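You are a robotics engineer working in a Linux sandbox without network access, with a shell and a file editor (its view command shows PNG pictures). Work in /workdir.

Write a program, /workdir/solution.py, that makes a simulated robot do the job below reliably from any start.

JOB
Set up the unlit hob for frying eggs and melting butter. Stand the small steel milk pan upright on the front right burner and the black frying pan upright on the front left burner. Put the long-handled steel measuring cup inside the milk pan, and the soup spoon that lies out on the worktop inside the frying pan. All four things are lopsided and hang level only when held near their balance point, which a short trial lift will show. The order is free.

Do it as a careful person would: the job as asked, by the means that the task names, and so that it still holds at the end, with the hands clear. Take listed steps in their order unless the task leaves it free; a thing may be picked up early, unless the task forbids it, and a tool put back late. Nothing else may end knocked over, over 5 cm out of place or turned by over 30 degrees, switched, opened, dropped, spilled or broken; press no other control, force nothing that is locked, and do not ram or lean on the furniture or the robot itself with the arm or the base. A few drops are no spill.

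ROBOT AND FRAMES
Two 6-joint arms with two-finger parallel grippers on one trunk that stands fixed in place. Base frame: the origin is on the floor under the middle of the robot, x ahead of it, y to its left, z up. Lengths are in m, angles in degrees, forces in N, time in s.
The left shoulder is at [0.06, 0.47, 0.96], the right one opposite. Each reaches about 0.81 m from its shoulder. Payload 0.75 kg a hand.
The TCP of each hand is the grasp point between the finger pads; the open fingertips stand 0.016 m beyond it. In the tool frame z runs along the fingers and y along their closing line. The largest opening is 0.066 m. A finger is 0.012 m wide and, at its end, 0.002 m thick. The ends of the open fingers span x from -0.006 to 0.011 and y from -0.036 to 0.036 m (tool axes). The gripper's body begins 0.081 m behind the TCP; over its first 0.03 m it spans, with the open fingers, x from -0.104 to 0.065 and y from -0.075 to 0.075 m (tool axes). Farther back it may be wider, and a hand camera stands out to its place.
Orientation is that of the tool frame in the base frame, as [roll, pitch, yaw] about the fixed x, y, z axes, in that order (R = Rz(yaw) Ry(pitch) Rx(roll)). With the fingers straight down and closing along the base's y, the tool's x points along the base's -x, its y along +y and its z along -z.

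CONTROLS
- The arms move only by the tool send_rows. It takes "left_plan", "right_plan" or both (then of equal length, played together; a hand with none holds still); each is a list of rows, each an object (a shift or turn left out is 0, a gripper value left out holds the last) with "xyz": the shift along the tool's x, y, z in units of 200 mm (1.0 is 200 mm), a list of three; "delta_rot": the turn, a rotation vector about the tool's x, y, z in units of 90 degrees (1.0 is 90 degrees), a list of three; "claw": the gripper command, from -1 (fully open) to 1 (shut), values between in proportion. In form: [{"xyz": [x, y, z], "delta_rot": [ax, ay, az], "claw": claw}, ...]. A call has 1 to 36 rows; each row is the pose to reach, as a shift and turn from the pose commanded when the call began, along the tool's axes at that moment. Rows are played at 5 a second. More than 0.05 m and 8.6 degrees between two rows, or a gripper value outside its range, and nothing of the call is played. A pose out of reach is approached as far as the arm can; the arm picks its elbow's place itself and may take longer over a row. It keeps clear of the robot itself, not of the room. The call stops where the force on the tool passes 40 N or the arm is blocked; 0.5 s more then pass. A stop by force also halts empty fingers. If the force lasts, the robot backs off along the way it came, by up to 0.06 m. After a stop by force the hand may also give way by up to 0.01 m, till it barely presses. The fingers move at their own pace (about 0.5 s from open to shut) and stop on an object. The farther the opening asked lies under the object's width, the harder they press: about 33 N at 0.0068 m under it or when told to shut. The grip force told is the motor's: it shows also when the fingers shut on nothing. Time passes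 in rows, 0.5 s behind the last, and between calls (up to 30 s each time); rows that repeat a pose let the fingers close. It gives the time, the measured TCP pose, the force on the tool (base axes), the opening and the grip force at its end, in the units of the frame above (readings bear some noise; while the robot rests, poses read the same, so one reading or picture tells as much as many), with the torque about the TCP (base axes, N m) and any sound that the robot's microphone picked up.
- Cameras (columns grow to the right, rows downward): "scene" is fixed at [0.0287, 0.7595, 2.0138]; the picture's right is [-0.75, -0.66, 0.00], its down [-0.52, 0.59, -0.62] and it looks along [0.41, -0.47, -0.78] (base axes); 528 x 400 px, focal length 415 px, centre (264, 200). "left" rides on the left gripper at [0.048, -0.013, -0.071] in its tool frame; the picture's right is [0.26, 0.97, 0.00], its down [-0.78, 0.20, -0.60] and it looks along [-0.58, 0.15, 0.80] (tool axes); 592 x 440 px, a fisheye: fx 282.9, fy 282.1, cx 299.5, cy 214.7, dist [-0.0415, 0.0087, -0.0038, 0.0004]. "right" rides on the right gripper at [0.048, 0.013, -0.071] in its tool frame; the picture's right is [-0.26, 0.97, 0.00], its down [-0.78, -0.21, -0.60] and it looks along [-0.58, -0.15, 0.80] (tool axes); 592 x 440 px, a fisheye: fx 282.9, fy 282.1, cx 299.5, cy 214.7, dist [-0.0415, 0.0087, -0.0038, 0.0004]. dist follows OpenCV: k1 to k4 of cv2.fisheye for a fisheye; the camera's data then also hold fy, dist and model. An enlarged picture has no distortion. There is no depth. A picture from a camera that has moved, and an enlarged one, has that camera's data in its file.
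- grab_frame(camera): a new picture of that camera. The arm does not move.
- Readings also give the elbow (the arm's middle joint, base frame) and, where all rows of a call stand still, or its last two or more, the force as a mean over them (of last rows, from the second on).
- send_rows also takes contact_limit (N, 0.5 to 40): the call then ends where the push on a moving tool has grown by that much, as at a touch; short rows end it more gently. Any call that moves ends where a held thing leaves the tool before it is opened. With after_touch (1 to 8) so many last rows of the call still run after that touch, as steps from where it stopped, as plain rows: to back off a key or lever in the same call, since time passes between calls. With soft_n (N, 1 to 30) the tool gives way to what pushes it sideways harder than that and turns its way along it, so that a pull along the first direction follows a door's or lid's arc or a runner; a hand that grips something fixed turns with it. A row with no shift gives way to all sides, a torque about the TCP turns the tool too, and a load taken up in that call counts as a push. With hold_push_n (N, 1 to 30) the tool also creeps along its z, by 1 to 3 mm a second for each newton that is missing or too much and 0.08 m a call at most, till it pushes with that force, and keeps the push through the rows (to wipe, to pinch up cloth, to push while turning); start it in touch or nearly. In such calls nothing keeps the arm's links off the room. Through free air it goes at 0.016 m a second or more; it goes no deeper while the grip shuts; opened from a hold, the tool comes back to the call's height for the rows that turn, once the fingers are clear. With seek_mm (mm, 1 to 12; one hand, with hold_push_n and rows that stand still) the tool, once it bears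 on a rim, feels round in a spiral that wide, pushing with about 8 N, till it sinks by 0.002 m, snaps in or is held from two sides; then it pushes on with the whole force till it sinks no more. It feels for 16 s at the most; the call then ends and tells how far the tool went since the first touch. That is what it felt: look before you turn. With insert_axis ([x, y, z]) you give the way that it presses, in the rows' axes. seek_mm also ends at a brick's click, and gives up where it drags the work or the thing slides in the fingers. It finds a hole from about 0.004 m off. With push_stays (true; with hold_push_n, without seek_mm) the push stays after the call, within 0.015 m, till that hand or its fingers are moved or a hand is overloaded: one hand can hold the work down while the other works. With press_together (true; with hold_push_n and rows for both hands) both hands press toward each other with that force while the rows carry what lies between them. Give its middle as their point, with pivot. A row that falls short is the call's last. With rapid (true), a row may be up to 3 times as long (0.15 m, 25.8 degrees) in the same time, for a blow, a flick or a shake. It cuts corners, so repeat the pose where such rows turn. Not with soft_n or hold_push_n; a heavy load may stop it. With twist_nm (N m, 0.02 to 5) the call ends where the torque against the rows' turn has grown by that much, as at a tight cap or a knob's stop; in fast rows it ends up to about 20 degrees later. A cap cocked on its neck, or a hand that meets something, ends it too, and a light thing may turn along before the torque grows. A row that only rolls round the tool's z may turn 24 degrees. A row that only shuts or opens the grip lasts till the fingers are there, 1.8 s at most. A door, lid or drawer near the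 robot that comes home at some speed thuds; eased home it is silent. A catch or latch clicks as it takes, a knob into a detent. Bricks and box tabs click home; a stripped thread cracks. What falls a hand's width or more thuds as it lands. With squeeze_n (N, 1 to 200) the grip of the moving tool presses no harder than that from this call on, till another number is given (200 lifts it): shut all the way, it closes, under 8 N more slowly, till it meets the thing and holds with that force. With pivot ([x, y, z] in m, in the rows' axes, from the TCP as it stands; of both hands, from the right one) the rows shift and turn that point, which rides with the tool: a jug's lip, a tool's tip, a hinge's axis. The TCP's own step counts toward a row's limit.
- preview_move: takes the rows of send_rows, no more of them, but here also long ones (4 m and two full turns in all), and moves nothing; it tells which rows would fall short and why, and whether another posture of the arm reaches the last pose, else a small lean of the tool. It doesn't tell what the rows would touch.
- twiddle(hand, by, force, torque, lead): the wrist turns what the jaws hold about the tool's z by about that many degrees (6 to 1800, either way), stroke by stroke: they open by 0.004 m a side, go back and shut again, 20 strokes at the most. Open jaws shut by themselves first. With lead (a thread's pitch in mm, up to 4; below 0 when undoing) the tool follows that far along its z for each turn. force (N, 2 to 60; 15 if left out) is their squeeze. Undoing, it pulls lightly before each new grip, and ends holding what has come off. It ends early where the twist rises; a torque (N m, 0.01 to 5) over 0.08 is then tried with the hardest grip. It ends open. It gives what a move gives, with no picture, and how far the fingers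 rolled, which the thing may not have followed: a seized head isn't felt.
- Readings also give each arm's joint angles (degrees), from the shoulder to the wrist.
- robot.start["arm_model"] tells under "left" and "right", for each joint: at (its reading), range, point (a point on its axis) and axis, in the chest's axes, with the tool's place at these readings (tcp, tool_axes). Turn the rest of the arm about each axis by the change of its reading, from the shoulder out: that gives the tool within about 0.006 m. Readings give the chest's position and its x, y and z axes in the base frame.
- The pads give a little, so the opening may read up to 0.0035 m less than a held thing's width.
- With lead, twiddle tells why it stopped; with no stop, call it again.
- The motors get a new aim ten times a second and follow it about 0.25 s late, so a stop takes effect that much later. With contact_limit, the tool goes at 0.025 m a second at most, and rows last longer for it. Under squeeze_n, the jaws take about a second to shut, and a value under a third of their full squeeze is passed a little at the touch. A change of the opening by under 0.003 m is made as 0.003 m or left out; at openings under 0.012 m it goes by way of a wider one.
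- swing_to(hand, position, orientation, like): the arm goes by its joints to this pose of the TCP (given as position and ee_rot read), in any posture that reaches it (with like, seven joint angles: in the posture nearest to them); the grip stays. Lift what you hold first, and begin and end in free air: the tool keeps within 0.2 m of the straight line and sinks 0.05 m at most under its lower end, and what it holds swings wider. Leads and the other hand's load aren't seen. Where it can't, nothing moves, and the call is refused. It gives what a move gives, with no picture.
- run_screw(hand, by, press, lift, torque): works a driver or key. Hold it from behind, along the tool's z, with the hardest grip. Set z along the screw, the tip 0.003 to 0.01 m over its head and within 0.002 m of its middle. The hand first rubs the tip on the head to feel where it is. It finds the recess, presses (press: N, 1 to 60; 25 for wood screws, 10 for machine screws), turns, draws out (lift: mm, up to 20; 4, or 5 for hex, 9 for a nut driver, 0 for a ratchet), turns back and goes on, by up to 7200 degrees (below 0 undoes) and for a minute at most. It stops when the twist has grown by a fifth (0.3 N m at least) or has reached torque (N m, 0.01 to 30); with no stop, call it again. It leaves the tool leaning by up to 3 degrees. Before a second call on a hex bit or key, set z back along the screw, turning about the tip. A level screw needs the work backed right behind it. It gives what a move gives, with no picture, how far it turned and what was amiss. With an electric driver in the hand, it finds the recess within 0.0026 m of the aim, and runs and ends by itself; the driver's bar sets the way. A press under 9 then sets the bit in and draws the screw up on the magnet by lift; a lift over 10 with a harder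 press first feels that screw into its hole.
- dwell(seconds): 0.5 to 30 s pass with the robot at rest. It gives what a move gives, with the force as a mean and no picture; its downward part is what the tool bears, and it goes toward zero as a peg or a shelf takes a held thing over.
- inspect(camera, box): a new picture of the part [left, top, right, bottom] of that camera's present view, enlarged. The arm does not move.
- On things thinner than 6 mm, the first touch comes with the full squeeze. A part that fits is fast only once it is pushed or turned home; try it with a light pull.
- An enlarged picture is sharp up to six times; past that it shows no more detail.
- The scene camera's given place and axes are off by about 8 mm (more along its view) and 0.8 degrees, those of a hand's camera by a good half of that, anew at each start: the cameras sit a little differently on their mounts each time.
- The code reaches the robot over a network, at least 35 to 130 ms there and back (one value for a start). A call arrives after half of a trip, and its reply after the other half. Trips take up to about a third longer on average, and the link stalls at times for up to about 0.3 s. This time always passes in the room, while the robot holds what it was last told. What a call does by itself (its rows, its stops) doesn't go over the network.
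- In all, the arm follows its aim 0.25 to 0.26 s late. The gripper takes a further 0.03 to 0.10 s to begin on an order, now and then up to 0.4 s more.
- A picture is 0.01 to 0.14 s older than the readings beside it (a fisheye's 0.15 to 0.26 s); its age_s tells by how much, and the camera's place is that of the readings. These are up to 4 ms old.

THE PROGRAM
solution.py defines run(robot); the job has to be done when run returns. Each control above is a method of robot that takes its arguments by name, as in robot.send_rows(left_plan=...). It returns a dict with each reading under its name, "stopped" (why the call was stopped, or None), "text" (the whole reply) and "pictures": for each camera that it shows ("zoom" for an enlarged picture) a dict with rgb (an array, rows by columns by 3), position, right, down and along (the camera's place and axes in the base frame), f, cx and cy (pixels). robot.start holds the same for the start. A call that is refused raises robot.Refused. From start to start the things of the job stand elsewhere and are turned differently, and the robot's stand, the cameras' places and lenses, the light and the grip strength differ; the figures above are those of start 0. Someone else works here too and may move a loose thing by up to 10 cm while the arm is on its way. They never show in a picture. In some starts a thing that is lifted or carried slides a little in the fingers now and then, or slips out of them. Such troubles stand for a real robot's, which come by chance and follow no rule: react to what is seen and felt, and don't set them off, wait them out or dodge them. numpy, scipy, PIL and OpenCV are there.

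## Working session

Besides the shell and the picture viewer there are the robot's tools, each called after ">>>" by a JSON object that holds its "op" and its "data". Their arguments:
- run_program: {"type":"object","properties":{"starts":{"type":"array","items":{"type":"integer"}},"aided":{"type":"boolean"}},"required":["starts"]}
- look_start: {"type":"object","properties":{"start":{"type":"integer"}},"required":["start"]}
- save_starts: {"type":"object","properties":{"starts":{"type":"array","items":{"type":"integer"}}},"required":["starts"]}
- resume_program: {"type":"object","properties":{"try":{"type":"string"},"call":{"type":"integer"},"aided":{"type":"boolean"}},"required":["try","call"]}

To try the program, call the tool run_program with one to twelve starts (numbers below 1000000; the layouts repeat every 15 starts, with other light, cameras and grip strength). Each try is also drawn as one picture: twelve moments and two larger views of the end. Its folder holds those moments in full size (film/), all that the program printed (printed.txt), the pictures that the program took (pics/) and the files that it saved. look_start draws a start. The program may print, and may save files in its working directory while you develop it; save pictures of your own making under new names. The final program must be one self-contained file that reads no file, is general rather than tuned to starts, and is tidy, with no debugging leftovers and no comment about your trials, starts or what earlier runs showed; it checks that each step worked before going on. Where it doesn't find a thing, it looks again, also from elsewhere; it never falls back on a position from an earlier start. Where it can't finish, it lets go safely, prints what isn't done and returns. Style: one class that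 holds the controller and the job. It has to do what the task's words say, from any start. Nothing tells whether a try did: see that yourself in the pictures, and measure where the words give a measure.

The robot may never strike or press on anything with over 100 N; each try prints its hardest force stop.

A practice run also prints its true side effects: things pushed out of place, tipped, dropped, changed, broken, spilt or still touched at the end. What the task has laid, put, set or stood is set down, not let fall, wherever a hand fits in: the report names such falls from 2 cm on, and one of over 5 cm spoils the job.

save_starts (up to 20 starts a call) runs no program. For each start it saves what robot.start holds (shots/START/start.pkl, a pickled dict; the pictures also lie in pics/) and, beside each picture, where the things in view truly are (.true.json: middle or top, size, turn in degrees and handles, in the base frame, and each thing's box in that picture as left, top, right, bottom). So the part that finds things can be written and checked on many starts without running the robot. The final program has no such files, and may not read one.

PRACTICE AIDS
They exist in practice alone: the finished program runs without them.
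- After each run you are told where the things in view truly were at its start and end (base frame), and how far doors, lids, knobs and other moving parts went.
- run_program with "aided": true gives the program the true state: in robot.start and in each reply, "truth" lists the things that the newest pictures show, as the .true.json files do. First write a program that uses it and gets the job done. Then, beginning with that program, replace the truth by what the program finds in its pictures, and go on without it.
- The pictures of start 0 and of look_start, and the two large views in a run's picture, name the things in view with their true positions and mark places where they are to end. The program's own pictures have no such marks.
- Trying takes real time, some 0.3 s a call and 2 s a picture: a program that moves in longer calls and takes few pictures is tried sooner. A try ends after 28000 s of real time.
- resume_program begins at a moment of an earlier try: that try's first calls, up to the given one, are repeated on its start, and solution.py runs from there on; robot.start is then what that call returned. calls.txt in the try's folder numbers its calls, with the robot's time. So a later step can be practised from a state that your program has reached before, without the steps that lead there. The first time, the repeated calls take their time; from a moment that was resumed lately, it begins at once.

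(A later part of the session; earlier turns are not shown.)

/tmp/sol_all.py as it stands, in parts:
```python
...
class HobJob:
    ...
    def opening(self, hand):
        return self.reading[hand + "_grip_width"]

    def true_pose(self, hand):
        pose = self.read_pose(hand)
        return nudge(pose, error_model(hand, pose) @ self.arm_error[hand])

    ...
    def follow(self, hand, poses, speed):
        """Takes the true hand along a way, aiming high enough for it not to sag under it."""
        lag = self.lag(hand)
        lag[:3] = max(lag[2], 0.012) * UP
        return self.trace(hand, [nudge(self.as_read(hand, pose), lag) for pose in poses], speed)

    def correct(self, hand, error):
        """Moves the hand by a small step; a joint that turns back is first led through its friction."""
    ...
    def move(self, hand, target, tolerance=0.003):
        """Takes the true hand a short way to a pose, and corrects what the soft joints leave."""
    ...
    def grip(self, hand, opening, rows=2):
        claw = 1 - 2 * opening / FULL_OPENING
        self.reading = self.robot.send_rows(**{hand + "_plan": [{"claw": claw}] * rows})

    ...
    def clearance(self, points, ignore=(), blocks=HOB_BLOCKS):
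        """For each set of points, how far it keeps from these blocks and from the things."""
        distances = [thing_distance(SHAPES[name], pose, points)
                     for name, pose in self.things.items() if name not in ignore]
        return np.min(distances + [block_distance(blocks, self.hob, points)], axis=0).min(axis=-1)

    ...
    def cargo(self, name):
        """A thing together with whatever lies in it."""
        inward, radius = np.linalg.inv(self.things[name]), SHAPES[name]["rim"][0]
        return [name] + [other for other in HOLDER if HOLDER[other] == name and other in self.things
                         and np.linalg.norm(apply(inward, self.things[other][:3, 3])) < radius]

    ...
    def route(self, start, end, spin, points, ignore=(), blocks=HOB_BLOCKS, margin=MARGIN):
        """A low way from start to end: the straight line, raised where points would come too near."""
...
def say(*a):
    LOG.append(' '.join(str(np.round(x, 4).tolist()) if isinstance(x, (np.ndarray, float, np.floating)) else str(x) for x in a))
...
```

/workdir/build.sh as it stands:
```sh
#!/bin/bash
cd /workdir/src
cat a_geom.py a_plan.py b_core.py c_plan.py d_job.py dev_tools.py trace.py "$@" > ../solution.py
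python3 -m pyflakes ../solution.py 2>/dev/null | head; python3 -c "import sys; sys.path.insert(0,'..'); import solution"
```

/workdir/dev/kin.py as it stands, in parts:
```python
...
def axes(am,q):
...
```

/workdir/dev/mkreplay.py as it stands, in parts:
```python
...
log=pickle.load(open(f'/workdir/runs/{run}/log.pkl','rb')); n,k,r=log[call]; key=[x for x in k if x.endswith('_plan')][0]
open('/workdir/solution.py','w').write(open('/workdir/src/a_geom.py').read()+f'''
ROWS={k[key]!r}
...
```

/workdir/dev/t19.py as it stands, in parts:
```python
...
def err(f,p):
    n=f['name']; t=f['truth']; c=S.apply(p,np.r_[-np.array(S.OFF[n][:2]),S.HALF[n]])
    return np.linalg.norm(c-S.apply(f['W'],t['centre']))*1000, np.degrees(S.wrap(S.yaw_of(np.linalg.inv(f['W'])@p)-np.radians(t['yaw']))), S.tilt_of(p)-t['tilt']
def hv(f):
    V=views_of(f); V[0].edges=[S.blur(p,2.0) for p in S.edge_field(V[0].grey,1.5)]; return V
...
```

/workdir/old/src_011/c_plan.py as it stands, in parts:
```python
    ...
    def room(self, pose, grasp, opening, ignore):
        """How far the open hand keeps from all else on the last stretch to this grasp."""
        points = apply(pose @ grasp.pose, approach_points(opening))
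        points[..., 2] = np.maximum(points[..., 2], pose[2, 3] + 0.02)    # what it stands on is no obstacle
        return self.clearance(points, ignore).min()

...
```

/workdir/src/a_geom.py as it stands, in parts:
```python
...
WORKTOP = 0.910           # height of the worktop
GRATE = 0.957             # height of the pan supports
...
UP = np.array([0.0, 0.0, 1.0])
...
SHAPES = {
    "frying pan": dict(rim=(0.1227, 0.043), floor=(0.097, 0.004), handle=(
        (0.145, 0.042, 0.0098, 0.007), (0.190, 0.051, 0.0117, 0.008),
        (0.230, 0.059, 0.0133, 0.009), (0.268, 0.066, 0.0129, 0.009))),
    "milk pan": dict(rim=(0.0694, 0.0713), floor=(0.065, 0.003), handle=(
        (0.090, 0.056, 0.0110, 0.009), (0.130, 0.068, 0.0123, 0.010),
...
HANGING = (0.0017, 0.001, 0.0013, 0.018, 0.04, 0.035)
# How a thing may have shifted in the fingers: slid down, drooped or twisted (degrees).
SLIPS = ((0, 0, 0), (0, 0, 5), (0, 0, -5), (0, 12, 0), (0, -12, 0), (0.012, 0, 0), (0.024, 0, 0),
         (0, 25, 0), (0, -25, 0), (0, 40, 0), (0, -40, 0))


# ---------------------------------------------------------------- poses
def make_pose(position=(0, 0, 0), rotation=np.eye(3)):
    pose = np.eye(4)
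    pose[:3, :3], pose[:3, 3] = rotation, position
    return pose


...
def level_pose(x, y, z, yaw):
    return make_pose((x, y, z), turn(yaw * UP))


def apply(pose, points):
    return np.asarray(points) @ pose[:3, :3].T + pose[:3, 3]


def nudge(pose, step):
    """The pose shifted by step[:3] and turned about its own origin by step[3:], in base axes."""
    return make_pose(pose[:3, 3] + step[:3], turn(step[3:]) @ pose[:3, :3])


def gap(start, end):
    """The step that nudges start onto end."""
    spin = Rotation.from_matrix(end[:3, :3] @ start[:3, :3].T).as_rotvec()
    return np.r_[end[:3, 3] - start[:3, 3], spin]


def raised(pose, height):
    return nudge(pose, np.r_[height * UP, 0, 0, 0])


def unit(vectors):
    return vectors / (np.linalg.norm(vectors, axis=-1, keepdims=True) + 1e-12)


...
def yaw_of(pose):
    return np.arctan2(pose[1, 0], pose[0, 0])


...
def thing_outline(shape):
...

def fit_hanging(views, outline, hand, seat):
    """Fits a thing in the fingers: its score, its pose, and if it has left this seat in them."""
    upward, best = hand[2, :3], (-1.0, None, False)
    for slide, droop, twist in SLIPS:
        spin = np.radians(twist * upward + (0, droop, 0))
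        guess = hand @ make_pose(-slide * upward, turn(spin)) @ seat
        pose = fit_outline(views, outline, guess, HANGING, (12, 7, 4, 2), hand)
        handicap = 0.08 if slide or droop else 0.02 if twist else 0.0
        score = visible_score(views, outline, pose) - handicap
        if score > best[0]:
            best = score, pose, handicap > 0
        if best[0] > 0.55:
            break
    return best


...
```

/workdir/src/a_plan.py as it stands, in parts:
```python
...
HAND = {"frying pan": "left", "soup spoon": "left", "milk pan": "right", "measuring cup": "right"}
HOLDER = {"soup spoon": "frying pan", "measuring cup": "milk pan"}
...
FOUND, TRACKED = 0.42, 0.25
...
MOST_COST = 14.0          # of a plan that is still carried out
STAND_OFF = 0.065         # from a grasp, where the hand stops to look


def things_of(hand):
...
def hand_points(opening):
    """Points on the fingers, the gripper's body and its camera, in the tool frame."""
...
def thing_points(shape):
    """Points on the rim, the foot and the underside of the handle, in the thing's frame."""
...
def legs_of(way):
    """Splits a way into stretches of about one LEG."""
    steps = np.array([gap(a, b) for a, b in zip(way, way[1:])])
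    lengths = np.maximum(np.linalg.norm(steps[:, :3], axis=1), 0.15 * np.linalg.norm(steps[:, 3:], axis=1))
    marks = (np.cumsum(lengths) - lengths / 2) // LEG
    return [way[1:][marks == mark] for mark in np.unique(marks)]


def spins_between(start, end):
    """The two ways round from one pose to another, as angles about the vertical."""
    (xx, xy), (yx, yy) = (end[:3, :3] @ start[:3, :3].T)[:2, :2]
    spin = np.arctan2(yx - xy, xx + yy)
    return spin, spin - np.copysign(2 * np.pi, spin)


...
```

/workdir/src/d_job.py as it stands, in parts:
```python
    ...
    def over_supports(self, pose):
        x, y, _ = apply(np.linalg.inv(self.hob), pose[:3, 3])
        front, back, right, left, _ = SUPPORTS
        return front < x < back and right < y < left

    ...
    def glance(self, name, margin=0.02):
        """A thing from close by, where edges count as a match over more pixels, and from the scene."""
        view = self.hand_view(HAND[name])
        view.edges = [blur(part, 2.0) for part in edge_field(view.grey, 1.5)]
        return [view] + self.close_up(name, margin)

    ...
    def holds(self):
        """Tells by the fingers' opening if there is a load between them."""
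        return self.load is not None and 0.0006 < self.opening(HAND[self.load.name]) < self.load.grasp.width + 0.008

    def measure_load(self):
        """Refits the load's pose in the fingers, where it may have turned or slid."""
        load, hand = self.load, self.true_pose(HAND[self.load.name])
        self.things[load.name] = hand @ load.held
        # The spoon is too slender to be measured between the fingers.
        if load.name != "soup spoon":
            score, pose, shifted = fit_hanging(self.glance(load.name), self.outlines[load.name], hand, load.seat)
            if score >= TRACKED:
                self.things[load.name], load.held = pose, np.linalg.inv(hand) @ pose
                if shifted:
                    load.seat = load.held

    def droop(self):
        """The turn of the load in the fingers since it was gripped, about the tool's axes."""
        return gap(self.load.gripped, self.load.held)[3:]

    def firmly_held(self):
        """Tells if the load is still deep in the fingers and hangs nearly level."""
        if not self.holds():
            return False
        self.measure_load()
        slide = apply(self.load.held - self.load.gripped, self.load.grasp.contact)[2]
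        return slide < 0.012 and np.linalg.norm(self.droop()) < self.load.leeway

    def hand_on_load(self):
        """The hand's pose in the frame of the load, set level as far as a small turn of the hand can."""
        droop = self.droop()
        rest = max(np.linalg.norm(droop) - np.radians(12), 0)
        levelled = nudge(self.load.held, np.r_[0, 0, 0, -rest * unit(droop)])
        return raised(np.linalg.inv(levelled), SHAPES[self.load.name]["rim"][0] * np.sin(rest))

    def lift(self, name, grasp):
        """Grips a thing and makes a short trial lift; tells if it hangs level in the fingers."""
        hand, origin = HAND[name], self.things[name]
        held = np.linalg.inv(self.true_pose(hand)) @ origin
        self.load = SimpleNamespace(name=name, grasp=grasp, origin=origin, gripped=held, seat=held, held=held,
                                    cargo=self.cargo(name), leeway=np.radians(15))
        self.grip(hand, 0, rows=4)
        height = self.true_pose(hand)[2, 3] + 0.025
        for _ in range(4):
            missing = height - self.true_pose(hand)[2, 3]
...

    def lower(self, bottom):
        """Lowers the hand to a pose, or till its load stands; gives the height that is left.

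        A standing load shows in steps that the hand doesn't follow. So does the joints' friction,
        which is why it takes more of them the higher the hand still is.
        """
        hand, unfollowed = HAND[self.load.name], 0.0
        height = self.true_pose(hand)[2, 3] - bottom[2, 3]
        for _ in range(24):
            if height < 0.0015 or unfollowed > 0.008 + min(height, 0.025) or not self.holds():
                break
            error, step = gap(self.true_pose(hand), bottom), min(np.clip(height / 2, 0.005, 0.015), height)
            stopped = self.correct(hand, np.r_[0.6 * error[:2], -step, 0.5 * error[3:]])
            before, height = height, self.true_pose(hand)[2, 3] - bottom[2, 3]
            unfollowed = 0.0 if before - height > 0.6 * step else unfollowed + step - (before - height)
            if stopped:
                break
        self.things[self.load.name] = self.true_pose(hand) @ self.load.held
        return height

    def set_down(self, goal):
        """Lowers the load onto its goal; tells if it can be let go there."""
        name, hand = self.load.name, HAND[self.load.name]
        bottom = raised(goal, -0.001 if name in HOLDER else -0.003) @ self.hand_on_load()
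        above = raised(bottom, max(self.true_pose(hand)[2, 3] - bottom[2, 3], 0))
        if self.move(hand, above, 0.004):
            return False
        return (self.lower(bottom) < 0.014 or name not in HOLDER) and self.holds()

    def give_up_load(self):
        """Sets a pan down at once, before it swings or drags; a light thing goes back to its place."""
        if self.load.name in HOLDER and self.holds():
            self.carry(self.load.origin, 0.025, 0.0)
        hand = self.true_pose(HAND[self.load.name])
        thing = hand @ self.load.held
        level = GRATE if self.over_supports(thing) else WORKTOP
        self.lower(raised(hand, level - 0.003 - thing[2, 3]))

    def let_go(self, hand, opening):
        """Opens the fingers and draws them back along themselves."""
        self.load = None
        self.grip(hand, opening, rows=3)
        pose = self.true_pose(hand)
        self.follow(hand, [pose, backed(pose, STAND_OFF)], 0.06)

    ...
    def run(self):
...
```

```bash
cd /workdir; sed -n 60,135p src/b_core.py; cat dev/t20.py; cat dev/seg.sh; cat dev/t18.py; ls runs | tail -15; cat src/provoke.py
```

```text
        mosaic.focal, mosaic.centre = mosaic.focal * zoom, (mosaic.centre + 0.5) * zoom - 0.5
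        mosaic.grey, mosaic.clear = coarse.copy(), np.ones_like(coarse)
        for top in np.linspace(0, rows - rows / zoom, zoom).round().astype(int).tolist():
            for left in np.linspace(0, columns - columns / zoom, zoom).round().astype(int).tolist():
                tile = self.scene_view([left, top, left + columns // zoom, top + rows // zoom])
                scale = mosaic.focal / tile.focal
                warp = np.c_[np.diag(scale), mosaic.centre - scale * tile.centre - (zoom * left, zoom * top)]
                place = np.s_[zoom * top:zoom * top + rows, zoom * left:zoom * left + columns]
                fine = cv2.warpAffine(tile.grey, warp, coarse[place].shape[::-1],
                                      borderMode=cv2.BORDER_REPLICATE)
                mosaic.grey[place] = fine + blur(coarse[place] - fine, 8)
        return mosaic

    def find_hob(self, view):
        """Fits the hob to the scene view and corrects that camera by it; tells if that worked."""
        outline = hob_outline()
        bars = outline.points[outline.width > 0]
        step, corner, size, half = 0.004, np.array([0.1, -0.8]), (280, 400), 105
        grey, _ = plan_view(view, corner, size, step, make_pose((GRATE - 0.008) * UP))
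        ridges = np.clip(blur(grey, 3.0) - blur(grey, 1.0), -0.15, 0.15)
        best = (-np.inf,)
        for yaw in np.radians(np.arange(-10, 10.1, 1.0)):
            for scale in (0.95, 0.975, 1.0, 1.025, 1.05):
                cells = scale * apply(level_pose(0, 0, 0, yaw), bars)[:, :2] / step
                template = np.zeros((2 * half + 1, 2 * half + 1), np.float32)
                template[tuple((cells.round().astype(int) + half).T)] = 1
                _, score, _, (j, i) = cv2.minMaxLoc(cv2.matchTemplate(ridges, template, cv2.TM_CCORR))
                if score > best[0]:
                    best = score, yaw, corner + step * (np.array([i, j]) + half), step * cells
        _, yaw, origin, places = best
        slack = np.r_[[0.008] * 3, [np.radians(0.8)] * 3, 0.1, 0.1, np.radians(2)]

        def unpack(trial):
            values = trial * slack
            return nudge(view.pose, values[:6]), level_pose(*(origin + values[6:8]), WORKTOP, values[8])

        pixels = project(view, np.c_[origin + places, WORKTOP + bars[:, 2]])

        def coarse_misfit(trial):
            camera, hob = unpack(trial)
            return np.r_[0.3 * (project(view, apply(hob, bars), camera) - pixels).ravel(), trial]

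        trial = least_squares(coarse_misfit, np.r_[np.zeros(8), yaw / slack[8]]).x
        for reach in (5, 3, 2, 2):
            camera, hob = unpack(trial)
            pixels, normals, _ = silhouette(view, outline, hob, camera)
            edges, strength = nearest_edges(view, pixels, normals, reach)

            def misfit(values):
                camera, hob = unpack(values)
                errors = ((silhouette(view, outline, hob, camera)[0] - edges) * normals).sum(axis=1)
                return np.r_[2 * soften(errors * (strength > 0.1), reach / 4), values]

            trial = least_squares(misfit, trial).x
        camera, hob = unpack(trial)
        given, view.pose = view.pose, camera
        if edge_support(view, outline, hob)[0].mean() < 0.35:
            view.pose = given
            return False
        self.scene_error, self.hob = gap(given, camera), hob
        return True

    def map_worktop(self, view):
        """Keeps the worktop's speckle, without the hob and the things that stand on it."""
        view = SimpleNamespace(**{**vars(view), "clear": view.clear.copy()})
        front, back, half = HOB_PLATE
        hide(view, apply(self.hob, [(x, y, z) for x in (front, back) for y in (-half, half)
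                                    for z in (0, GRATE - WORKTOP)]))
        for name, pose in self.things.items():
            radius, height = SHAPES[name]["rim"]
            hide(view, apply(pose, np.r_[circle(radius, 0), circle(radius, height)]))
        self.speckle_map = speckle(view, MAP_CORNER, MAP_SIZE)
        front_row = int((self.hob[0, 3] + COUNTER_FRONT - MAP_CORNER[0]) / MAP_STEP)
        self.speckle_map[:max(front_row, 0)] = 0

    # ------------------------------------------------------------ where the hands truly are
from t19 import *
def one(a):
    run,k=a; f=pickle.load(open(f'/workdir/runs/{run}/fits.pkl','rb'))[k]; V=hv(f); n=f['name']; o=S.thing_outline(S.SHAPES[n]); H=f['hand']; g=f['extra']['gripped']; R=[]
    for tw in (0,5,-5,10,-10):
        guess=H@S.make_pose(rotation=S.turn(np.radians(tw)*H[2,:3]))@g
        p=S.fit_outline(V,o,guess,S.HANGING,(12,7,4,2),H); R.append((S.visible_score(V,o,p),S.match_score(V,o,p),err(f,p)[1]))
    return run,n[:4],err(f,H@g)[1],np.array(R)
if __name__=='__main__':
    J=[]
    for path in sorted(glob.glob('/workdir/runs/01[0123]_*/fits.pkl')):
        run=path.split('/')[3]; last=None
        for k,f in enumerate(pickle.load(open(path,'rb'))):
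            if f['kind']=='held' and 'pan' in f['name'] and f['truth'] and f['extra'].get('gripped') is not None and last!='held': J.append((run,k))
            last=f['kind']
    R=Pool(2).map(one,J); pickle.dump(R,open('/tmp/t20.pkl','wb'))
    for n in ('fryi','milk'):
        Q=[r for r in R if r[1]==n]
        for lab,fn in (('none',lambda r:r[2]),('first',lambda r:r[3][0,2]),('vis5',lambda r:r[3][np.argmax(r[3][:,0]-[0,.02,.02,.02,.02]),2]),('match5',lambda r:r[3][np.argmax(r[3][:,1]-[0,.02,.02,.02,.02]),2])):
            print(n,len(Q),lab,np.round(sorted(np.abs([fn(r) for r in Q]))[-8:],1))
        for r in Q:
            if abs(r[2])>4.5: print('   ',r[0],'%.1f'%r[2],np.round(r[3].T,2).tolist())
#!/bin/bash
# seg.sh RUN "start regex" "end regex" [nth]
sed -e 's/ cpu.*//' -e 's/ lag \[\([^|]*\)|[^]]*\]/ lag \1/' -e 's/F \[[^]]*\]//' -e 's/ truth / T/' -e 's/frying pan/FP/; s/milk pan/MP/; s/measuring cup/CUP/; s/soup spoon/SP/; s/firmly_held/fh/' -e 's/^ *//' /workdir/runs/$1/say.txt | cut -c1-180 | awk -v a="$2" -v b="$3" -v n="${4:-1}" '$0 ~ a {c++; if (c==n) p=1} p; p && $0 ~ b {exit}' | grep -vE "^> |^fix|^< (lift|carry|set_down|try|reach|look_for)"
import re,glob,sys,numpy as np
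END={'frying pan':.995,'milk pan':1.006,'measuring cup':1.0,'soup spoon':.971}
for f in sorted(glob.glob(f'runs/{sys.argv[1]}_*/say.txt')):
    L=open(f).read().split('\n'); out=[]; cur=None
    for l in L:
        m=re.match(r'  < set_down (\D*) (ok|FAIL)',l)
        if m: cur=m.group(1)
        m=re.match(r'  before opening (\D*) \[(.*?)\] (\S+) tilt (\S+)',l)
        if m and m.group(1)==cur:
            out.append('%s %+.0fmm t%s'%(cur[:4],1000*(float(m.group(2).split(',')[2])-END[cur]),m.group(4))); cur=None
    print(f.split('/')[1],' | '.join(out))
011_start35
012_start1
012_start10
012_start4
012_start7
012_start8
013_start36
013_start37
013_start38
013_start39
013_start40
013_start41
013_start42
013_start43
013_start44

class Provoked(Traced):
    done = None
    def follow(s, hand, poses, speed):
        r = Traced.follow(s, hand, poses, speed)
        if s.done is None: s.done = set(); s.rng = np.random.default_rng(int(1e4 * abs(s.robot.start['left_position'][1] + s.robot.start['right_position'][0]))); s.share = dict(zip(SHAPES, s.rng.uniform(0.15, 1.0, 4)))
        if s.load and s.load.name not in s.done:
            n = s.load.name; p = s.true_pose(hand) @ s.load.held
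            d = abs(apply(np.linalg.inv(s.hob), p[:3, 3])[1]) - 0.332
            if n not in HOLDER and d < s.share[n] * SHAPES[n]['floor'][0] + 0.01:
                s.done.add(n); say('PROVOKE', n, 'd %.3f z %.3f' % (d, p[2, 3])); print('provoke', n, 'd %.3f z %.3f' % (d, p[2, 3]))
                s.grip(hand, 0.012 if n == 'milk pan' else 0.02, 5); s.grip(hand, 0, 4)
        return r
    def try_to_place(s, name):
        if name in HOLDER: raise Done()
        return Traced.try_to_place(s, name)
    def serve(s, hand):
        try: Traced.serve(s, hand)
        except Done:
            s.rise(hand); s.park(hand)
            if hand == 'right': raise
class Done(Exception): pass
def run(robot):
    rec = Recorder(robot)
    try: Provoked(rec).run()
    except Done: pass
    except Exception: print(traceback.format_exc()[-900:]); say(traceback.format_exc())
    finally: dump(rec); pickle.dump(FITS, open('fits.pkl', 'wb'))
```

```bash
cd /workdir; dev/seg.sh 013_start41 "PLAN FP" "PLAN SP" 1 | grep -v "^play" | head -40; echo; python3 - <<'E'
import re,glob,numpy as np
for nm in ('frying pan','milk pan','measuring cup'):
    S=[]
    for f in sorted(glob.glob('runs/01[013]_*/say.txt')):
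        s=[]
        for l in open(f):
            m=re.match(r'  < firmly_held '+nm+r' (ok|FAIL) \[(.+?)\] .*tilt (\S+)/(\S+) truth',l)
            if m: s.append((max(map(float,m.group(2).split(','))),float(m.group(4))))
        if s: S.append((min(s),f.split('/')[1][-7:]))
    print(nm,[(a,b,c) for (a,b),c in sorted(S)[:10]])
E
```

```text
PLAN FP r 0.110 az   35 tilt 33 yaw   90>  90 cost 0.78
grip 0.028 #23 t 29 at [0.4691, 0.4571, 1.1116] lag 0.0 -0.3 4.4   open 0.0279
< track FP ok [0.65] #31 err [-0.4, 0.3, 1.6] yaw 0.0 tilt 0.0/0 T[0.55, 0.547, 0.948, 90.0, 0.91, 0.986] 
< track FP ok [0.68] #36 err [-0.8, 1.2, 0.8] yaw 0.7 tilt 0.0/0 T[0.55, 0.547, 0.948, 90.0, 0.91, 0.986] 
grip 0 #43 t 46 at [0.4961, 0.5666, 0.9348] lag 4.5 0.4 17.8   open 0.0027
< fh FP ok [0.59] #47 err [-9.4, 1.5, 1.6] yaw 7.5 tilt 1.1/1 T[0.547, 0.537, 0.972, 80.0, 0.931, 1.013] slide -0 droop [1.0, 1.0, 2.0]
< fh FP ok [0.57] #50 err [-8.8, 1.1, 2.0] yaw 6.6 tilt 0.3/1 T[0.546, 0.522, 1.013, 81.0, 0.973, 1.054] slide -0 droop [1.0, 1.0, 2.0]
< fh FP ok [0.57] #53 err [-8.5, 2.2, 0.9] yaw 6.7 tilt 0.6/1 T[0.554, 0.485, 1.023, 81.0, 0.981, 1.064] slide -1 droop [1.0, 1.0, 2.0]
< fh FP ok [0.56] #56 err [-8.7, 1.8, 0.9] yaw 6.9 tilt 0.5/1 T[0.562, 0.45, 1.023, 82.0, 0.981, 1.064] slide -1 droop [1.0, 1.0, 2.0]
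< fh FP ok [0.2, 0.2, 0.14, 0.21, 0.13, 0.18, 0.09, 0.23, 0.16, 0.07, 0.07] #59 err [-17.5, 8.8, 26.6] yaw 13.5 tilt 1.1/15 T[0.576, 0.404, 1.0, 74.0, 0.912, 1.087] slide -1 droop 
< fh FP ok [0.21, 0.2, 0.22, 0.18, 0.16, 0.15, 0.18, 0.19, 0.1, 0.2, 0.08] #62 err [-16.7, 10.3, 26.4] yaw 14.6 tilt 0.2/15 T[0.579, 0.37, 0.999, 75.0, 0.911, 1.088] slide -1 droop
< fh FP ok [0.19, 0.15, 0.18, 0.19, 0.16, 0.19, 0.19, 0.27, 0.09, 0.15, 0.07] #65 err [-17.8, 11.3, 24.4] yaw 14.7 tilt 0.9/14 T[0.588, 0.314, 1.001, 75.0, 0.915, 1.086] slide -1 d
< fh FP ok [0.21, 0.21, 0.24, 0.32, 0.16, 0.22, 0.18, 0.27, 0.18, 0.19, 0.08] #68 err [-17.9, 10.1, 21.0] yaw 15.2 tilt 0.4/13 T[0.595, 0.28, 1.001, 75.0, 0.916, 1.086] slide -1 dr
< fh FP ok [0.27, 0.21, 0.25, 0.3, 0.16, 0.23, 0.18, 0.29, 0.13, 0.19, 0.09] #71 err [-7.0, 21.4, 15.7] yaw 15.7 tilt 3.5/12 T[0.598, 0.262, 1.0, 75.0, 0.914, 1.086] slide -3 droop
before opening FP [0.59, 0.249, 0.996] 78.0 tilt 6 #80 t 72 at [0.529, 0.2782, 0.9829] lag 3.5 4.1 -5.1   open 0.0020
before opening SP [0.341, 0.562, 0.919] -77.0 tilt 0 #80 t 72 at [0.529, 0.2782, 0.9829] lag 3.5 4.1 -5.1   open 0.0020
grip 0.028 #81 t 73 at [0.5309, 0.2816, 0.9741] lag 1.6 0.7 3.6   open 0.0282
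< search FP ok [[0.27, 0.23, 0.21], [0.68, 0.39]] #84 err [0.5, 2.3, -0.0] yaw 0.4 tilt 0.0/0 T[0.587, 0.253, 0.995, 79.0, 0.957, 1.033] 
PLAN SP r 0.050 az    0 tilt 35 yaw  103> 154 cost 0.73

frying pan [(0.22, 15.0, 'start41'), (0.48, 1.0, 'start28'), (0.5, 1.0, 'start36'), (0.52, 1.0, 'start26'), (0.52, 2.0, 'start27'), (0.52, 2.0, 'start29'), (0.52, 3.0, 'start20'), (0.53, 0.0, 'start17'), (0.55, 1.0, 'start40'), (0.56, 1.0, 'start31')]
milk pan [(0.38, 1.0, 'start33'), (0.38, 4.0, 'start26'), (0.39, 1.0, 'start38'), (0.41, 1.0, 'start18'), (0.41, 1.0, 'start42'), (0.43, 0.0, 'start27'), (0.44, 1.0, 'start17'), (0.46, 1.0, 'start20'), (0.46, 1.0, 'start35'), (0.46, 1.0, 'start44')]
measuring cup [(0.06, 7.0, 'start38'), (0.14, 3.0, 'start31'), (0.27, 8.0, 'start41'), (0.3, 1.0, 'start40'), (0.3, 5.0, 'start27'), (0.36, 5.0, 'start18'), (0.48, 5.0, 'start32'), (0.48, 7.0, 'start26'), (0.5, 9.0, 'start16'), (0.5, 10.0, 'start33')]
```

```bash
cd /workdir; python3 - <<'E'
import re,glob,numpy as np
for nm in ('frying pan','milk pan'):
    S=[]
    for f in sorted(glob.glob('runs/01[013]_*/say.txt')):
        s=[];R=[]
        for l in open(f):
            if l.startswith(' > lift '+nm): s=[]
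            m=re.match(r'  < firmly_held '+nm+r' (ok|FAIL) \[(.+?)\] .*tilt (\S+)/(\S+) truth',l)
            if m:
                s.append(max(map(float,m.group(2).split(','))))
                if len(s)>1: R.append((round(s[-1]/s[-2],2),round(s[-1]/s[0],2),s[-1]))
        if R: S.append((min(R),min(r[1] for r in R),f.split('/')[1][-7:]))
    print(nm,sorted(S)[:8]); print(sorted(S,key=lambda x:x[1])[:5])
E
cat dev/t19.py; dev/seg.sh 013_start37 "PLAN CUP" "PLAN XX" 1 | grep -v "^play" | head -40
```

```text
frying pan [((0.41, 0.39, 0.23), 0.37, 'start41'), ((0.88, 0.97, 0.57), 0.97, 'start35'), ((0.9, 0.92, 0.56), 0.92, 'start31'), ((0.9, 0.97, 0.57), 0.9, 'start17'), ((0.92, 0.92, 0.58), 0.92, 'start43'), ((0.92, 0.92, 0.61), 0.91, 'start37'), ((0.93, 1.04, 0.53), 0.98, 'start36'), ((0.94, 0.95, 0.6), 0.95, 'start18')]
[((0.41, 0.39, 0.23), 0.37, 'start41'), ((0.9, 0.97, 0.57), 0.9, 'start17'), ((0.92, 0.92, 0.61), 0.91, 'start37'), ((0.9, 0.92, 0.56), 0.92, 'start31'), ((0.95, 0.92, 0.58), 0.92, 'start42')]
milk pan [((0.71, 0.59, 0.4), 0.56, 'start33'), ((0.78, 0.74, 0.4), 0.72, 'start38'), ((0.8, 0.68, 0.44), 0.68, 'start17'), ((0.82, 0.79, 0.42), 0.72, 'start26'), ((0.84, 0.71, 0.41), 0.71, 'start18'), ((0.84, 0.74, 0.43), 0.74, 'start27'), ((0.84, 0.84, 0.47), 0.82, 'start35'), ((0.85, 0.77, 0.51), 0.77, 'start34')]
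[((0.71, 0.59, 0.4), 0.56, 'start33'), ((0.87, 0.79, 0.49), 0.66, 'start42'), ((0.8, 0.68, 0.44), 0.68, 'start17'), ((0.84, 0.71, 0.41), 0.71, 'start18'), ((0.82, 0.79, 0.42), 0.72, 'start26')]
from t16 import *
import glob
def err(f,p):
    n=f['name']; t=f['truth']; c=S.apply(p,np.r_[-np.array(S.OFF[n][:2]),S.HALF[n]])
    return np.linalg.norm(c-S.apply(f['W'],t['centre']))*1000, np.degrees(S.wrap(S.yaw_of(np.linalg.inv(f['W'])@p)-np.radians(t['yaw']))), S.tilt_of(p)-t['tilt']
def hv(f):
    V=views_of(f); V[0].edges=[S.blur(p,2.0) for p in S.edge_field(V[0].grey,1.5)]; return V
def one(a):
    run,k=a; f=pickle.load(open(f'/workdir/runs/{run}/fits.pkl','rb'))[k]; V=hv(f); n=f['name']; o=S.thing_outline(S.SHAPES[n]); H=f['hand']; g=f['extra']['gripped']
    rng=np.random.default_rng(0); C=[]
    for _ in range(6000):
        st=np.r_[rng.normal(0,.004),0,rng.uniform(0,.02),np.radians(rng.uniform(-25,25,3))]; p=H@S.nudge(np.eye(4),st)@g; e=err(f,p)
        C.append((e[0]/5+abs(e[1])/2+abs(e[2])/2,p))
    C.sort(key=lambda c:c[0]); best=max(((S.visible_score(V,o,q),q) for q in (S.fit_outline(V,o,p,(.004,.001,.004,.06,.06,.06),(12,7,4,2),H) for _,p in C[:14])),key=lambda x:x[0])
    d=S.gap(np.eye(4),np.linalg.inv(H)@best[1]@np.linalg.inv(g))
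    return run,f['n'],n[:4],'score %.2f'%best[0],'move',S.mm(d),'up',np.round(H[2,:3],2),'err',np.round(err(f,best[1]),1)
if __name__=='__main__':
    J=[]
    for path in sorted(glob.glob('/workdir/runs/01[013]_*/fits.pkl')):
        run=path.split('/')[3]; last=None
        for k,f in enumerate(pickle.load(open(path,'rb'))):
            if f['kind']=='held' and 'pan' in f['name'] and f['truth'] and f['extra'].get('gripped') is not None:
                e=err(f,f['hand']@f['extra']['gripped']); e=np.array(e)
                if (e[0]>14 or abs(e[2])>6) and (last is None or np.abs(e-last).max()>8): J.append((run,k)); last=e
    for r in Pool(2).map(one,J): print(*r)
PLAN CUP r 0.059 az    0 tilt 35 yaw  -46>  14 cost 1.98
grip 0.038 #189 t 172 at [0.5299, -0.2974, 1.0687] lag 0.2 0.5 6.5   open 0.0381
< track CUP ok [0.65] #193 err [0.9, -1.2, -0.8] yaw 0.2 tilt 0.0/0 T[0.471, -0.762, 0.936, -47.0, 0.91, 0.962] 
< track CUP ok [0.49] #198 err [2.9, -1.7, -1.4] yaw 0.7 tilt 0.0/0 T[0.471, -0.762, 0.936, -47.0, 0.91, 0.962] 
grip 0 #200 t 183 at [0.4947, -0.7779, 0.9591] lag 2.3 -2.8 7.4   open 0.0145
< fh CUP ok [0.6] #204 err [2.1, -0.9, 0.2] yaw 0.6 tilt 0.8/0 T[0.474, -0.764, 0.961, -46.0, 0.935, 0.987] slide -2 droop [-1.0, 1.0, -1.0]
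< fh CUP ok [0.06, 0.03, 0.14, 0.14, 0.14, 0.11, 0.21, 0.14, 0.19, 0.01, 0.62] #207 err [2.7, 0.9, 1.5] yaw 1.1 tilt 34.4/33 T[0.496, -0.739, 0.973, -42.0, 0.903, 1.043] slide 3 dr
< fh CUP ok [0.62] #210 err [1.1, 1.1, 0.5] yaw 1.0 tilt 20.8/21 T[0.488, -0.681, 1.015, -37.0, 0.959, 1.071] slide 3 droop [6.0, -31.0, -2.0]
< fh CUP ok [0.65] #213 err [0.7, 0.3, 0.9] yaw 1.0 tilt 22.3/22 T[0.503, -0.643, 1.029, -33.0, 0.972, 1.086] slide 3 droop [6.0, -31.0, -3.0]
< fh CUP ok [0.67] #216 err [1.2, 1.2, 1.1] yaw 0.9 tilt 22.1/22 T[0.512, -0.604, 1.032, -28.0, 0.975, 1.09] slide 3 droop [6.0, -31.0, -3.0]
< fh CUP ok [0.65] #219 err [1.0, -0.0, 0.6] yaw 1.4 tilt 23.7/23 T[0.523, -0.565, 1.045, -24.0, 0.987, 1.104] slide 4 droop [6.0, -31.0, -3.0]
< fh CUP ok [0.65] #222 err [1.0, 0.5, 0.0] yaw 1.0 tilt 25.0/25 T[0.533, -0.525, 1.061, -19.0, 1.001, 1.12] slide 4 droop [5.0, -31.0, -3.0]
< fh CUP ok [0.67] #225 err [0.8, 0.8, 0.7] yaw 1.4 tilt 25.4/25 T[0.54, -0.487, 1.074, -15.0, 1.014, 1.135] slide 4 droop [5.0, -31.0, -3.0]
< fh CUP ok [0.65] #228 err [-0.5, 0.9, 1.3] yaw 0.5 tilt 24.6/25 T[0.549, -0.448, 1.077, -10.0, 1.016, 1.138] slide 4 droop [6.0, -30.0, -2.0]
< fh CUP ok [0.68] #231 err [-0.4, 0.4, 0.8] yaw 0.9 tilt 25.3/26 T[0.56, -0.411, 1.095, -5.0, 1.034, 1.156] slide 4 droop [5.0, -31.0, -3.0]
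< fh CUP ok [0.68] #234 err [-1.0, 1.1, 0.6] yaw 1.0 tilt 26.2/27 T[0.571, -0.372, 1.117, -1.0, 1.055, 1.179] slide 4 droop [5.0, -31.0, -3.0]
< fh CUP ok [0.68] #237 err [-0.8, 1.5, 1.1] yaw 1.0 tilt 26.3/27 T[0.58, -0.335, 1.117, 3.0, 1.054, 1.18] slide 4 droop [6.0, -30.0, -2.0]
< fh CUP ok [0.71] #240 err [-1.0, 1.3, 0.3] yaw 1.2 tilt 27.3/28 T[0.59, -0.297, 1.117, 8.0, 1.053, 1.18] slide 4 droop [5.0, -31.0, -3.0]
< fh CUP ok [0.71] #243 err [-0.5, 1.1, 0.9] yaw 1.4 tilt 28.0/29 T[0.596, -0.258, 1.115, 12.0, 1.051, 1.18] slide 5 droop [5.0, -30.0, -3.0]
< stands_still MP ok [0.51] #245 err [1.2, -0.5, 0.0] yaw 0.5 tilt 0.0/0 T[0.508, -0.254, 1.006, 178.0, 0.957, 1.055] slide 5 droop [5.0, -30.0, -3.0]
before opening MP [0.497, -0.253, 1.006] 169.0 tilt 0 #256 t 214 at [0.6051, -0.2556, 1.0578] lag 0.7 1.3 6.2   open 0.0156
before opening CUP [0.594, -0.257, 1.021] 12.0 tilt 29 #256 t 214 at [0.6051, -0.2556, 1.0578] lag 0.7 1.3 6.2   open 0.0156
grip 0.03 #257 t 216 at [0.6054, -0.2556, 1.058] lag 0.3 1.3 6.0   open 0.0297
< track CUP FAIL [0.15] #260 err [-8.5, -4.8, 21.5] yaw -2.4 tilt 28.1/10 T[0.602, -0.251, 1.0, 16.0, 0.96, 1.04] 
grip 0.066 #261 t 219 at [0.5768, -0.2647, 1.0985] lag -4.7 -1.5 26.3   open 0.0656
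< search CUP ok [[0.28, 0.27, 0.26], [0.32, 0.34, 0.28], [0.62, 0.21, 0.27]] #266 err [-1.5, 1.2, 0.7] yaw 0.5 tilt 9.2/10 T[0.602, -0.251, 1.0, 16.0, 0.96, 1.04] 
< search FP ok [[0.33, 0.28, 0.28], [0.65, 0.32, 0.28]] #269 err [0.4, -2.2, -0.0] yaw 0.0 tilt 0.0/0 T[0.587, 0.267, 0.995, 89.0, 0.957, 1.033] 
< track SP ok [0.7] #270 err [2.5, -2.7, -1.2] yaw -0.1 tilt 0.6/0 T[0.578, 0.189, 0.971, -30.0, 0.961, 0.98] 
< search MP ok [[0.16, 0.19, 0.21], [0.66, 0.31, 0.36]] #271 err [-0.3, -0.0, -0.0] yaw 0.2 tilt 0.0/0 T[0.497, -0.253, 1.006, 169.0, 0.957, 1.055] 
< track CUP ok [0.75] #272 err [-0.0, -0.1, 0.3] yaw 0.3 tilt 8.7/10 T[0.602, -0.251, 1.0, 16.0, 0.96, 1.04] 
```

```bash
cd /workdir; cp -r src old/src_013; python3 - <<'E'
import re
def sub(path, old, new):
    s=open(path).read(); assert s.count(old)==1,(path,old,s.count(old)); open(path,'w').write(s.replace(old,new))
g='src/a_geom.py'
sub(g,'''# How a thing may have shifted in the fingers: slid down, drooped or twisted (degrees).
SLIPS = ((0, 0, 0), (0, 0, 5), (0, 0, -5), (0, 12, 0), (0, -12, 0), (0.012, 0, 0), (0.024, 0, 0),
         (0, 25, 0), (0, -25, 0), (0, 40, 0), (0, -40, 0))
''','''# How a thing may have shifted in the fingers: slid down, drooped or twisted (degrees).
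TWISTS = [(0, 0, twist) for twist in (0, 5, -5, 10, -10)]
SLIPS = [(0, 12, 0), (0, -12, 0), (0.012, 0, 0), (0.024, 0, 0),
         (0, 25, 0), (0, -25, 0), (0, 40, 0), (0, -40, 0)]
''')
sub(g,'''def fit_hanging(views, outline, hand, seat):
    """Fits a thing in the fingers: its score, its pose, and if it has left this seat in them."""
    upward, best = hand[2, :3], (-1.0, None, False)
    for slide, droop, twist in SLIPS:
''','''def fit_hanging(views, outline, hand, seat, just_lifted):
    """Fits a thing in the fingers: its score, its pose, and if it has left this seat in them.

    A thing that was just lifted has often twisted, so then every twist is tried.
    """
    upward, best = hand[2, :3], (-1.0, None, False)
    for tried, (slide, droop, twist) in enumerate(TWISTS + SLIPS, 1):
''')
sub(g,'''        if best[0] > 0.55:
            break
''','''        if best[0] > 0.55 and (tried >= len(TWISTS) or not just_lifted):
            break
''')
p='src/a_plan.py'
sub(p,'''STAND_OFF = 0.065         # from a grasp, where the hand stops to look
''','''STAND_OFF = 0.065         # from a grasp, where the hand stops to look
LEVELLING = np.radians(12)    # the most that the hand turns to set a drooping load level
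''')
d='src/d_job.py'
s=open(d).read()
a=s.index('    def measure_load(self):'); b=s.index('    def lower(self, bottom):')
s=s[:a]+'''    def measure_load(self):
        """Refits the load in the fingers, where it may have turned or slid; tells if it was seen."""
        load, hand = self.load, self.true_pose(HAND[self.load.name])
        self.things[load.name] = hand @ load.held
        if load.name == "soup spoon":    # too slender to be measured between the fingers
            return False
        score, pose, shifted = fit_hanging(self.glance(load.name), self.outlines[load.name],
                                           hand, load.seat, load.score == 0)
        if score < max(TRACKED, 0.55 * load.score):
            return False
        self.things[load.name], load.held, load.score = pose, np.linalg.inv(hand) @ pose, score
        if shifted:
            load.seat = load.held
        return True

    def droop(self):
        """The turn of the load in the fingers since it was gripped, about the tool's axes."""
        return gap(self.load.gripped, self.load.held)[3:]

    def firmly_held(self):
        """Tells if the load is still deep in the fingers and hangs nearly level."""
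        load = self.load
        if not self.holds() or not self.measure_load() and load.name not in HOLDER:
            return False
        slide = apply(load.held - load.gripped, load.grasp.contact)[2]
        return slide < 0.012 and np.linalg.norm(self.droop()) < load.leeway

    def over_bare_worktop(self):
        """Tells if the load could be set straight down where it hangs."""
        thing = self.things[self.load.name]
        below = level_pose(*thing[:2, 3], WORKTOP, yaw_of(thing))
        return self.clearance(apply(below, thing_points(SHAPES[self.load.name])), self.load.cargo) > 0

    def hand_on_load(self):
        """The hand's pose in an upright frame under the load's rim, level with its lowest point."""
        droop, shape = self.droop(), SHAPES[self.load.name]
        rest = max(np.linalg.norm(droop) - LEVELLING, 0)
        hand = np.linalg.inv(nudge(self.load.held, np.r_[0, 0, 0, -rest * unit(droop)]))
        x, y, _ = apply(hand @ self.load.held, shape["rim"][1] * UP)
        lowest = apply(hand @ self.load.held, thing_points(shape))[:, 2].min()
        return make_pose((-x, -y, -lowest)) @ hand

    def lift(self, name, grasp):
        """Grips a thing and makes a short trial lift; tells if it hangs level in the fingers."""
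        hand, origin = HAND[name], self.things[name]
        held = np.linalg.inv(self.true_pose(hand)) @ origin
        self.load = SimpleNamespace(name=name, grasp=grasp, origin=origin, cargo=self.cargo(name),
                                    gripped=held, seat=held, held=held, score=0, leeway=np.radians(15))
        self.grip(hand, 0, rows=4)
        height = self.true_pose(hand)[2, 3] + 0.025
        for _ in range(4):
            missing = height - self.true_pose(hand)[2, 3]
            if not self.holds() or missing > 0.004 and self.correct(hand, np.r_[missing * UP, 0, 0, 0]):
                return False
        return self.firmly_held()

    def carry(self, goal, hop, spin):
        """Carries the load low and level to `hop` above a goal, leg by leg; tells if it got there.

        If the load shifts in the fingers, it stops short, but only where there is room to set it down.
        """
        name, hand = self.load.name, HAND[self.load.name]
        if name in HOLDER:
            self.load.leeway = np.radians(60)
        now = self.true_pose(hand) @ np.linalg.inv(self.hand_on_load())
        start, end = level_pose(*now[:3, 3], yaw_of(now)), raised(goal, hop)
        spin = min(spins_between(start, end), key=lambda way_round: abs(way_round - spin))
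        points = np.r_[thing_points(SHAPES[name]), apply(self.hand_on_load(), hand_points(self.opening(hand)))]
        way = self.route(start, end, spin, points, self.load.cargo)
        for leg in legs_of(np.concatenate([[now], way, [end]])):
            if self.follow(hand, leg @ self.hand_on_load(), 0.08):
                return False
            if not self.firmly_held() and (self.over_bare_worktop() or not self.holds()):
                return False
        return True

'''+s[b:]
a=s.index('    def set_down(self, goal):'); b=s.index('    def let_go(')
s=s[:a]+'''    def set_down(self, goal):
        """Lowers the load onto its goal; tells if it can be let go there."""
        name, hand = self.load.name, HAND[self.load.name]
        goal = raised(goal, -0.001 if name in HOLDER else -0.003)
        bottom = goal @ self.hand_on_load()
        above = raised(bottom, max(self.true_pose(hand)[2, 3] - bottom[2, 3], 0))
        if self.move(hand, above, 0.004) or self.lower(bottom) > 0.014 and name in HOLDER:
            return False
        if np.linalg.norm(self.droop()) > LEVELLING:
            # It stands on one edge by now, and rights itself in the fingers as the hand sinks on.
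            self.load.held = self.load.gripped
            self.lower(goal @ self.hand_on_load())
        return self.holds()

    def give_up_load(self):
        """Sets the load down at once; a small thing is first taken back to where there is room."""
        if self.load.name in HOLDER and self.holds() and not self.over_bare_worktop():
            self.carry(self.load.origin, 0.025, 0.0)
        hand = self.true_pose(HAND[self.load.name])
        thing = hand @ self.load.held
        level = GRATE if self.over_supports(thing) else WORKTOP
        self.lower(raised(hand, level - 0.003 - thing[2, 3]))

'''+s[b:]
open(d,'w').write(s)
E
./build.sh; cat dev/t16.py | head -30
cat > dev/t21.py <<'E'
from t19 import *
import time
def one(run):
    F=pickle.load(open(f'/workdir/runs/{run}/fits.pkl','rb')); out=[]; last=None
    for f in F:
        if f['kind']=='held' and f['name']!='soup spoon' and f['truth'] and f['extra'].get('gripped') is not None:
            if last!='held': seat=held=f['extra']['gripped']; sc=0; out.append([run[-7:],f['name'][:4]])
            n=f['name']; t0=time.process_time(); s,p,sh=S.fit_hanging(hv(f),S.thing_outline(S.SHAPES[n]),f['hand'],seat,sc==0); ok=s>=max(.25,.55*sc)
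            if ok:
                sc=s; held=np.linalg.inv(f['hand'])@p
                if sh: seat=held
            out[-1].append((ok,s,*err(f,f['hand']@held),time.process_time()-t0))
        last=f['kind']
    return out
if __name__=='__main__':
    for o in Pool(2).map(one,[p.split('/')[3] for p in sorted(glob.glob('/workdir/runs/01[13]_*/fits.pkl'))]):
        for r in o:
            a=np.array(r[2:],float); print(r[0],r[1],'n',len(a),'lost',int((a[:,0]==0).sum()),'min %.2f'%a[:,1].min(),'last',np.round(a[-1,2:5],1),'max',np.round(np.abs(a[:,2:5]).max(0),1),'cpu %.1f/%.1f'%(a[0,5],a[:,5].mean()))
E
cd dev; time python3 t21.py
```

```text
from t4 import *
import sys
from multiprocessing import Pool
S.HALF={'frying pan': 0.038, 'milk pan': 0.049, 'measuring cup': 0.026, 'soup spoon': 0.009}; S.SCORES=[]; _so=S.search_outline
def so(*a):
    r=_so(*a); S.SCORES.append([round(x[0],2) for x in r]); return r
S.search_outline=so
def views_of(f): return [S.SimpleNamespace(**{**vars(v),'grey':v.grey.astype(np.float32),'clear':v.clear.astype(np.float32)}) for v in f['views']]
def one(a):
    run,k=a; f=pickle.load(open(f'/workdir/runs/{run}/fits.pkl','rb'))[k]
    job=mkjob(0); job.hob=f['hob']; job.things=dict(f['things']); n=f['name']; t=f['truth']
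    low,high=f['extra'][:2]; t0=time.process_time(); S.SCORES.clear()
    ok=job.search(n,views_of(f),low,high,True); p=job.things[n]
    c=S.apply(p,np.r_[-np.array(S.OFF[n][:2])*(-1 if n=='soup spoon' else 1),S.HALF[n]])
    return run,f['n'],n[:6],ok,[s[:7] for s in S.SCORES if isinstance(s,list)],np.round(1000*(c-S.apply(f['W'],t['centre']))).tolist(),'tilt %.0f/%s'%(S.tilt_of(p),t['tilt']),'%.1fs'%(time.process_time()-t0)
if __name__=='__main__':
    J=[]
    for run in sys.argv[1:]:
        F=pickle.load(open(f'/workdir/runs/{run}/fits.pkl','rb'))
        J+=[(run,k) for k,f in enumerate(F) if f['kind']=='search' and len(f['views'])==3][:5]
    for r in Pool(2).map(one,J): print(*r)
start30 fryi n 9 lost 0 min 0.59 last [ 2.3  1.3 -0.4] max [6.3 1.3 0.9] cpu 0.5/0.1
start30 milk n 9 lost 0 min 0.57 last [4.1 2.1 0.1] max [4.1 2.1 0.9] cpu 0.4/0.1
start30 meas n 14 lost 0 min 0.54 last [ 1.2  0.1 -0.8] max [2.8 0.5 1.5] cpu 0.4/0.2
start31 fryi n 9 lost 0 min 0.56 last [7.4 6.4 0.4] max [7.4 6.4 0.9] cpu 0.4/0.1
start31 milk n 9 lost 0 min 0.57 last [0.6 0.4 0.4] max [7.  0.7 1.1] cpu 0.4/0.1
start31 meas n 16 lost 3 min 0.08 last [ 3.7  1.6 -2.3] max [12.3 13.2  3.4] cpu 0.6/0.5
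start32 fryi n 9 lost 0 min 0.59 last [13.7  0.2  0. ] max [15.5  1.6  1.4] cpu 0.5/0.1
start32 milk n 9 lost 0 min 0.58 last [ 2.8  0.1 -0.7] max [7.2 1.7 1.4] cpu 0.4/0.2
start32 meas n 14 lost 0 min 0.52 last [10.4  5.4 -2. ] max [13.3  6.6  6.7] cpu 0.4/0.3
start33 fryi n 9 lost 0 min 0.58 last [4.4 3.3 0.2] max [4.4 3.3 0.8] cpu 0.5/0.1
start33 milk n 1 lost 0 min 0.67 last [ 5.3  0.3 -0.2] max [5.3 0.3 0.2] cpu 0.4/0.4
start33 milk n 9 lost 0 min 0.32 last [ 4.7  1.7 -0.3] max [5.2 6.4 1.8] cpu 0.4/0.7
start33 meas n 14 lost 0 min 0.49 last [ 2.8 -5.9  4.9] max [3.6 7.3 5.8] cpu 0.4/1.0
start34 fryi n 1 lost 0 min 0.57 last [ 1.5 -0.9 -1.1] max [1.5 0.9 1.1] cpu 0.4/0.4
start34 fryi n 9 lost 0 min 0.55 last [ 3.6  0.4 -0.6] max [8.9 6.2 1.2] cpu 0.4/0.3
start34 milk n 10 lost 0 min 0.51 last [2.7 2.1 0.2] max [3.5 2.1 0.8] cpu 0.4/0.4
start34 meas n 16 lost 0 min 0.54 last [ 4.1  6.2 -3.7] max [ 9.9 10.2  6.1] cpu 0.4/0.2
start35 fryi n 9 lost 0 min 0.60 last [ 3.6 -1.5 -1.2] max [3.7 2.  1.5] cpu 0.5/0.1
start35 milk n 9 lost 0 min 0.45 last [ 6.2 -1.8 -0.6] max [9.1 6.  0.6] cpu 0.5/0.9
start35 meas n 15 lost 0 min 0.56 last [ 2.1 -0.5 -0.7] max [2.6 1.6 1.6] cpu 0.5/0.1
start36 fryi n 10 lost 0 min 0.50 last [ 2.  -0.2  1. ] max [3. 1. 1.] cpu 1.2/0.7
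start36 milk n 9 lost 0 min 0.60 last [2.5 0.2 0.2] max [3.1 1.3 0.9] cpu 0.5/0.2
start36 meas n 14 lost 0 min 0.53 last [ 1.   1.6 -1.3] max [9.9 5.3 3.7] cpu 0.5/0.4
start37 fryi n 9 lost 0 min 0.60 last [ 1.8 -0.   0.3] max [1.9 0.8 0.8] cpu 0.5/0.1
start37 milk n 9 lost 0 min 0.64 last [4.2 1.1 0.6] max [4.4 1.3 0.6] cpu 0.5/0.1
start37 meas n 14 lost 0 min 0.54 last [ 1.5  1.4 -1. ] max [3.2 1.4 1.4] cpu 0.5/0.2
start38 fryi n 9 lost 0 min 0.65 last [ 5.6  0.7 -0.5] max [6.  1.7 0.8] cpu 0.5/0.2
start38 milk n 9 lost 0 min 0.33 last [ 4.2  1.1 -1.9] max [5.4 1.2 1.9] cpu 1.3/1.3
start38 meas n 13 lost 0 min 0.30 last [ 50.  -14.6  51.5] max [50.  14.6 51.5] cpu 1.2/1.1
start39 fryi n 9 lost 0 min 0.59 last [ 6.6  0.8 -0.8] max [6.6 1.  1. ] cpu 0.5/0.1
start39 milk n 10 lost 0 min 0.52 last [ 3.2 -0.3  0.2] max [5.2 0.5 2.4] cpu 0.5/0.5
start39 meas n 16 lost 0 min 0.52 last [ 6.  -0.6  0.1] max [7.2 2.5 1.5] cpu 0.5/0.2
start40 fryi n 10 lost 0 min 0.55 last [ 1.3 -0.4 -0.6] max [2.9 0.6 0.8] cpu 0.5/0.1
start40 milk n 9 lost 0 min 0.57 last [ 1.2  1.2 -0.8] max [3.7 1.2 1.2] cpu 0.5/0.1
start40 meas n 15 lost 0 min 0.28 last [ 3.3 -1.2 -0.1] max [8.4 4.3 2.9] cpu 1.2/0.5
start41 fryi n 9 lost 3 min 0.23 last [3.2 0.4 0.8] max [29.4  7.6 15. ] cpu 0.5/0.6
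start41 milk n 9 lost 0 min 0.55 last [ 6.5 -1.5  0.4] max [6.5 1.5 0.7] cpu 0.5/0.3
start41 meas n 15 lost 0 min 0.27 last [ 3.2 -0.5  0.9] max [4.4 2.1 1.6] cpu 0.5/0.6
start42 fryi n 10 lost 0 min 0.58 last [ 1.6 -0.1  0.2] max [2.  0.5 0.7] cpu 0.5/0.1
start42 milk n 10 lost 0 min 0.39 last [3.6 0.1 0.6] max [3.6 1.8 4.3] cpu 0.5/0.8
start42 meas n 13 lost 0 min 0.50 last [ 2.5 -0.6 -0.6] max [3.2 4.2 3.2] cpu 0.5/0.3
start43 fryi n 9 lost 0 min 0.58 last [ 2.4  0.  -0.9] max [2.4 0.4 0.9] cpu 0.4/0.1
start43 milk n 9 lost 0 min 0.47 last [ 1.2  0.9 -0.9] max [3.  4.  0.9] cpu 1.1/0.8
start43 meas n 14 lost 0 min 0.61 last [ 2.8 -1.6  0.3] max [2.8 1.7 0.6] cpu 0.5/0.1
start44 fryi n 10 lost 0 min 0.63 last [ 1.7 -0.2  0.3] max [2.8 0.8 0.9] cpu 0.5/0.1
start44 milk n 9 lost 0 min 0.44 last [ 1.2  1.1 -0.3] max [3.4 2.1 1.6] cpu 1.2/0.7
start44 meas n 13 lost 0 min 0.53 last [ 2.5  0.2 -0. ] max [3.4 3.8 0.5] cpu 0.5/0.2
real	1m38.691s
user	3m0.193s
sys	0m2.445s
```

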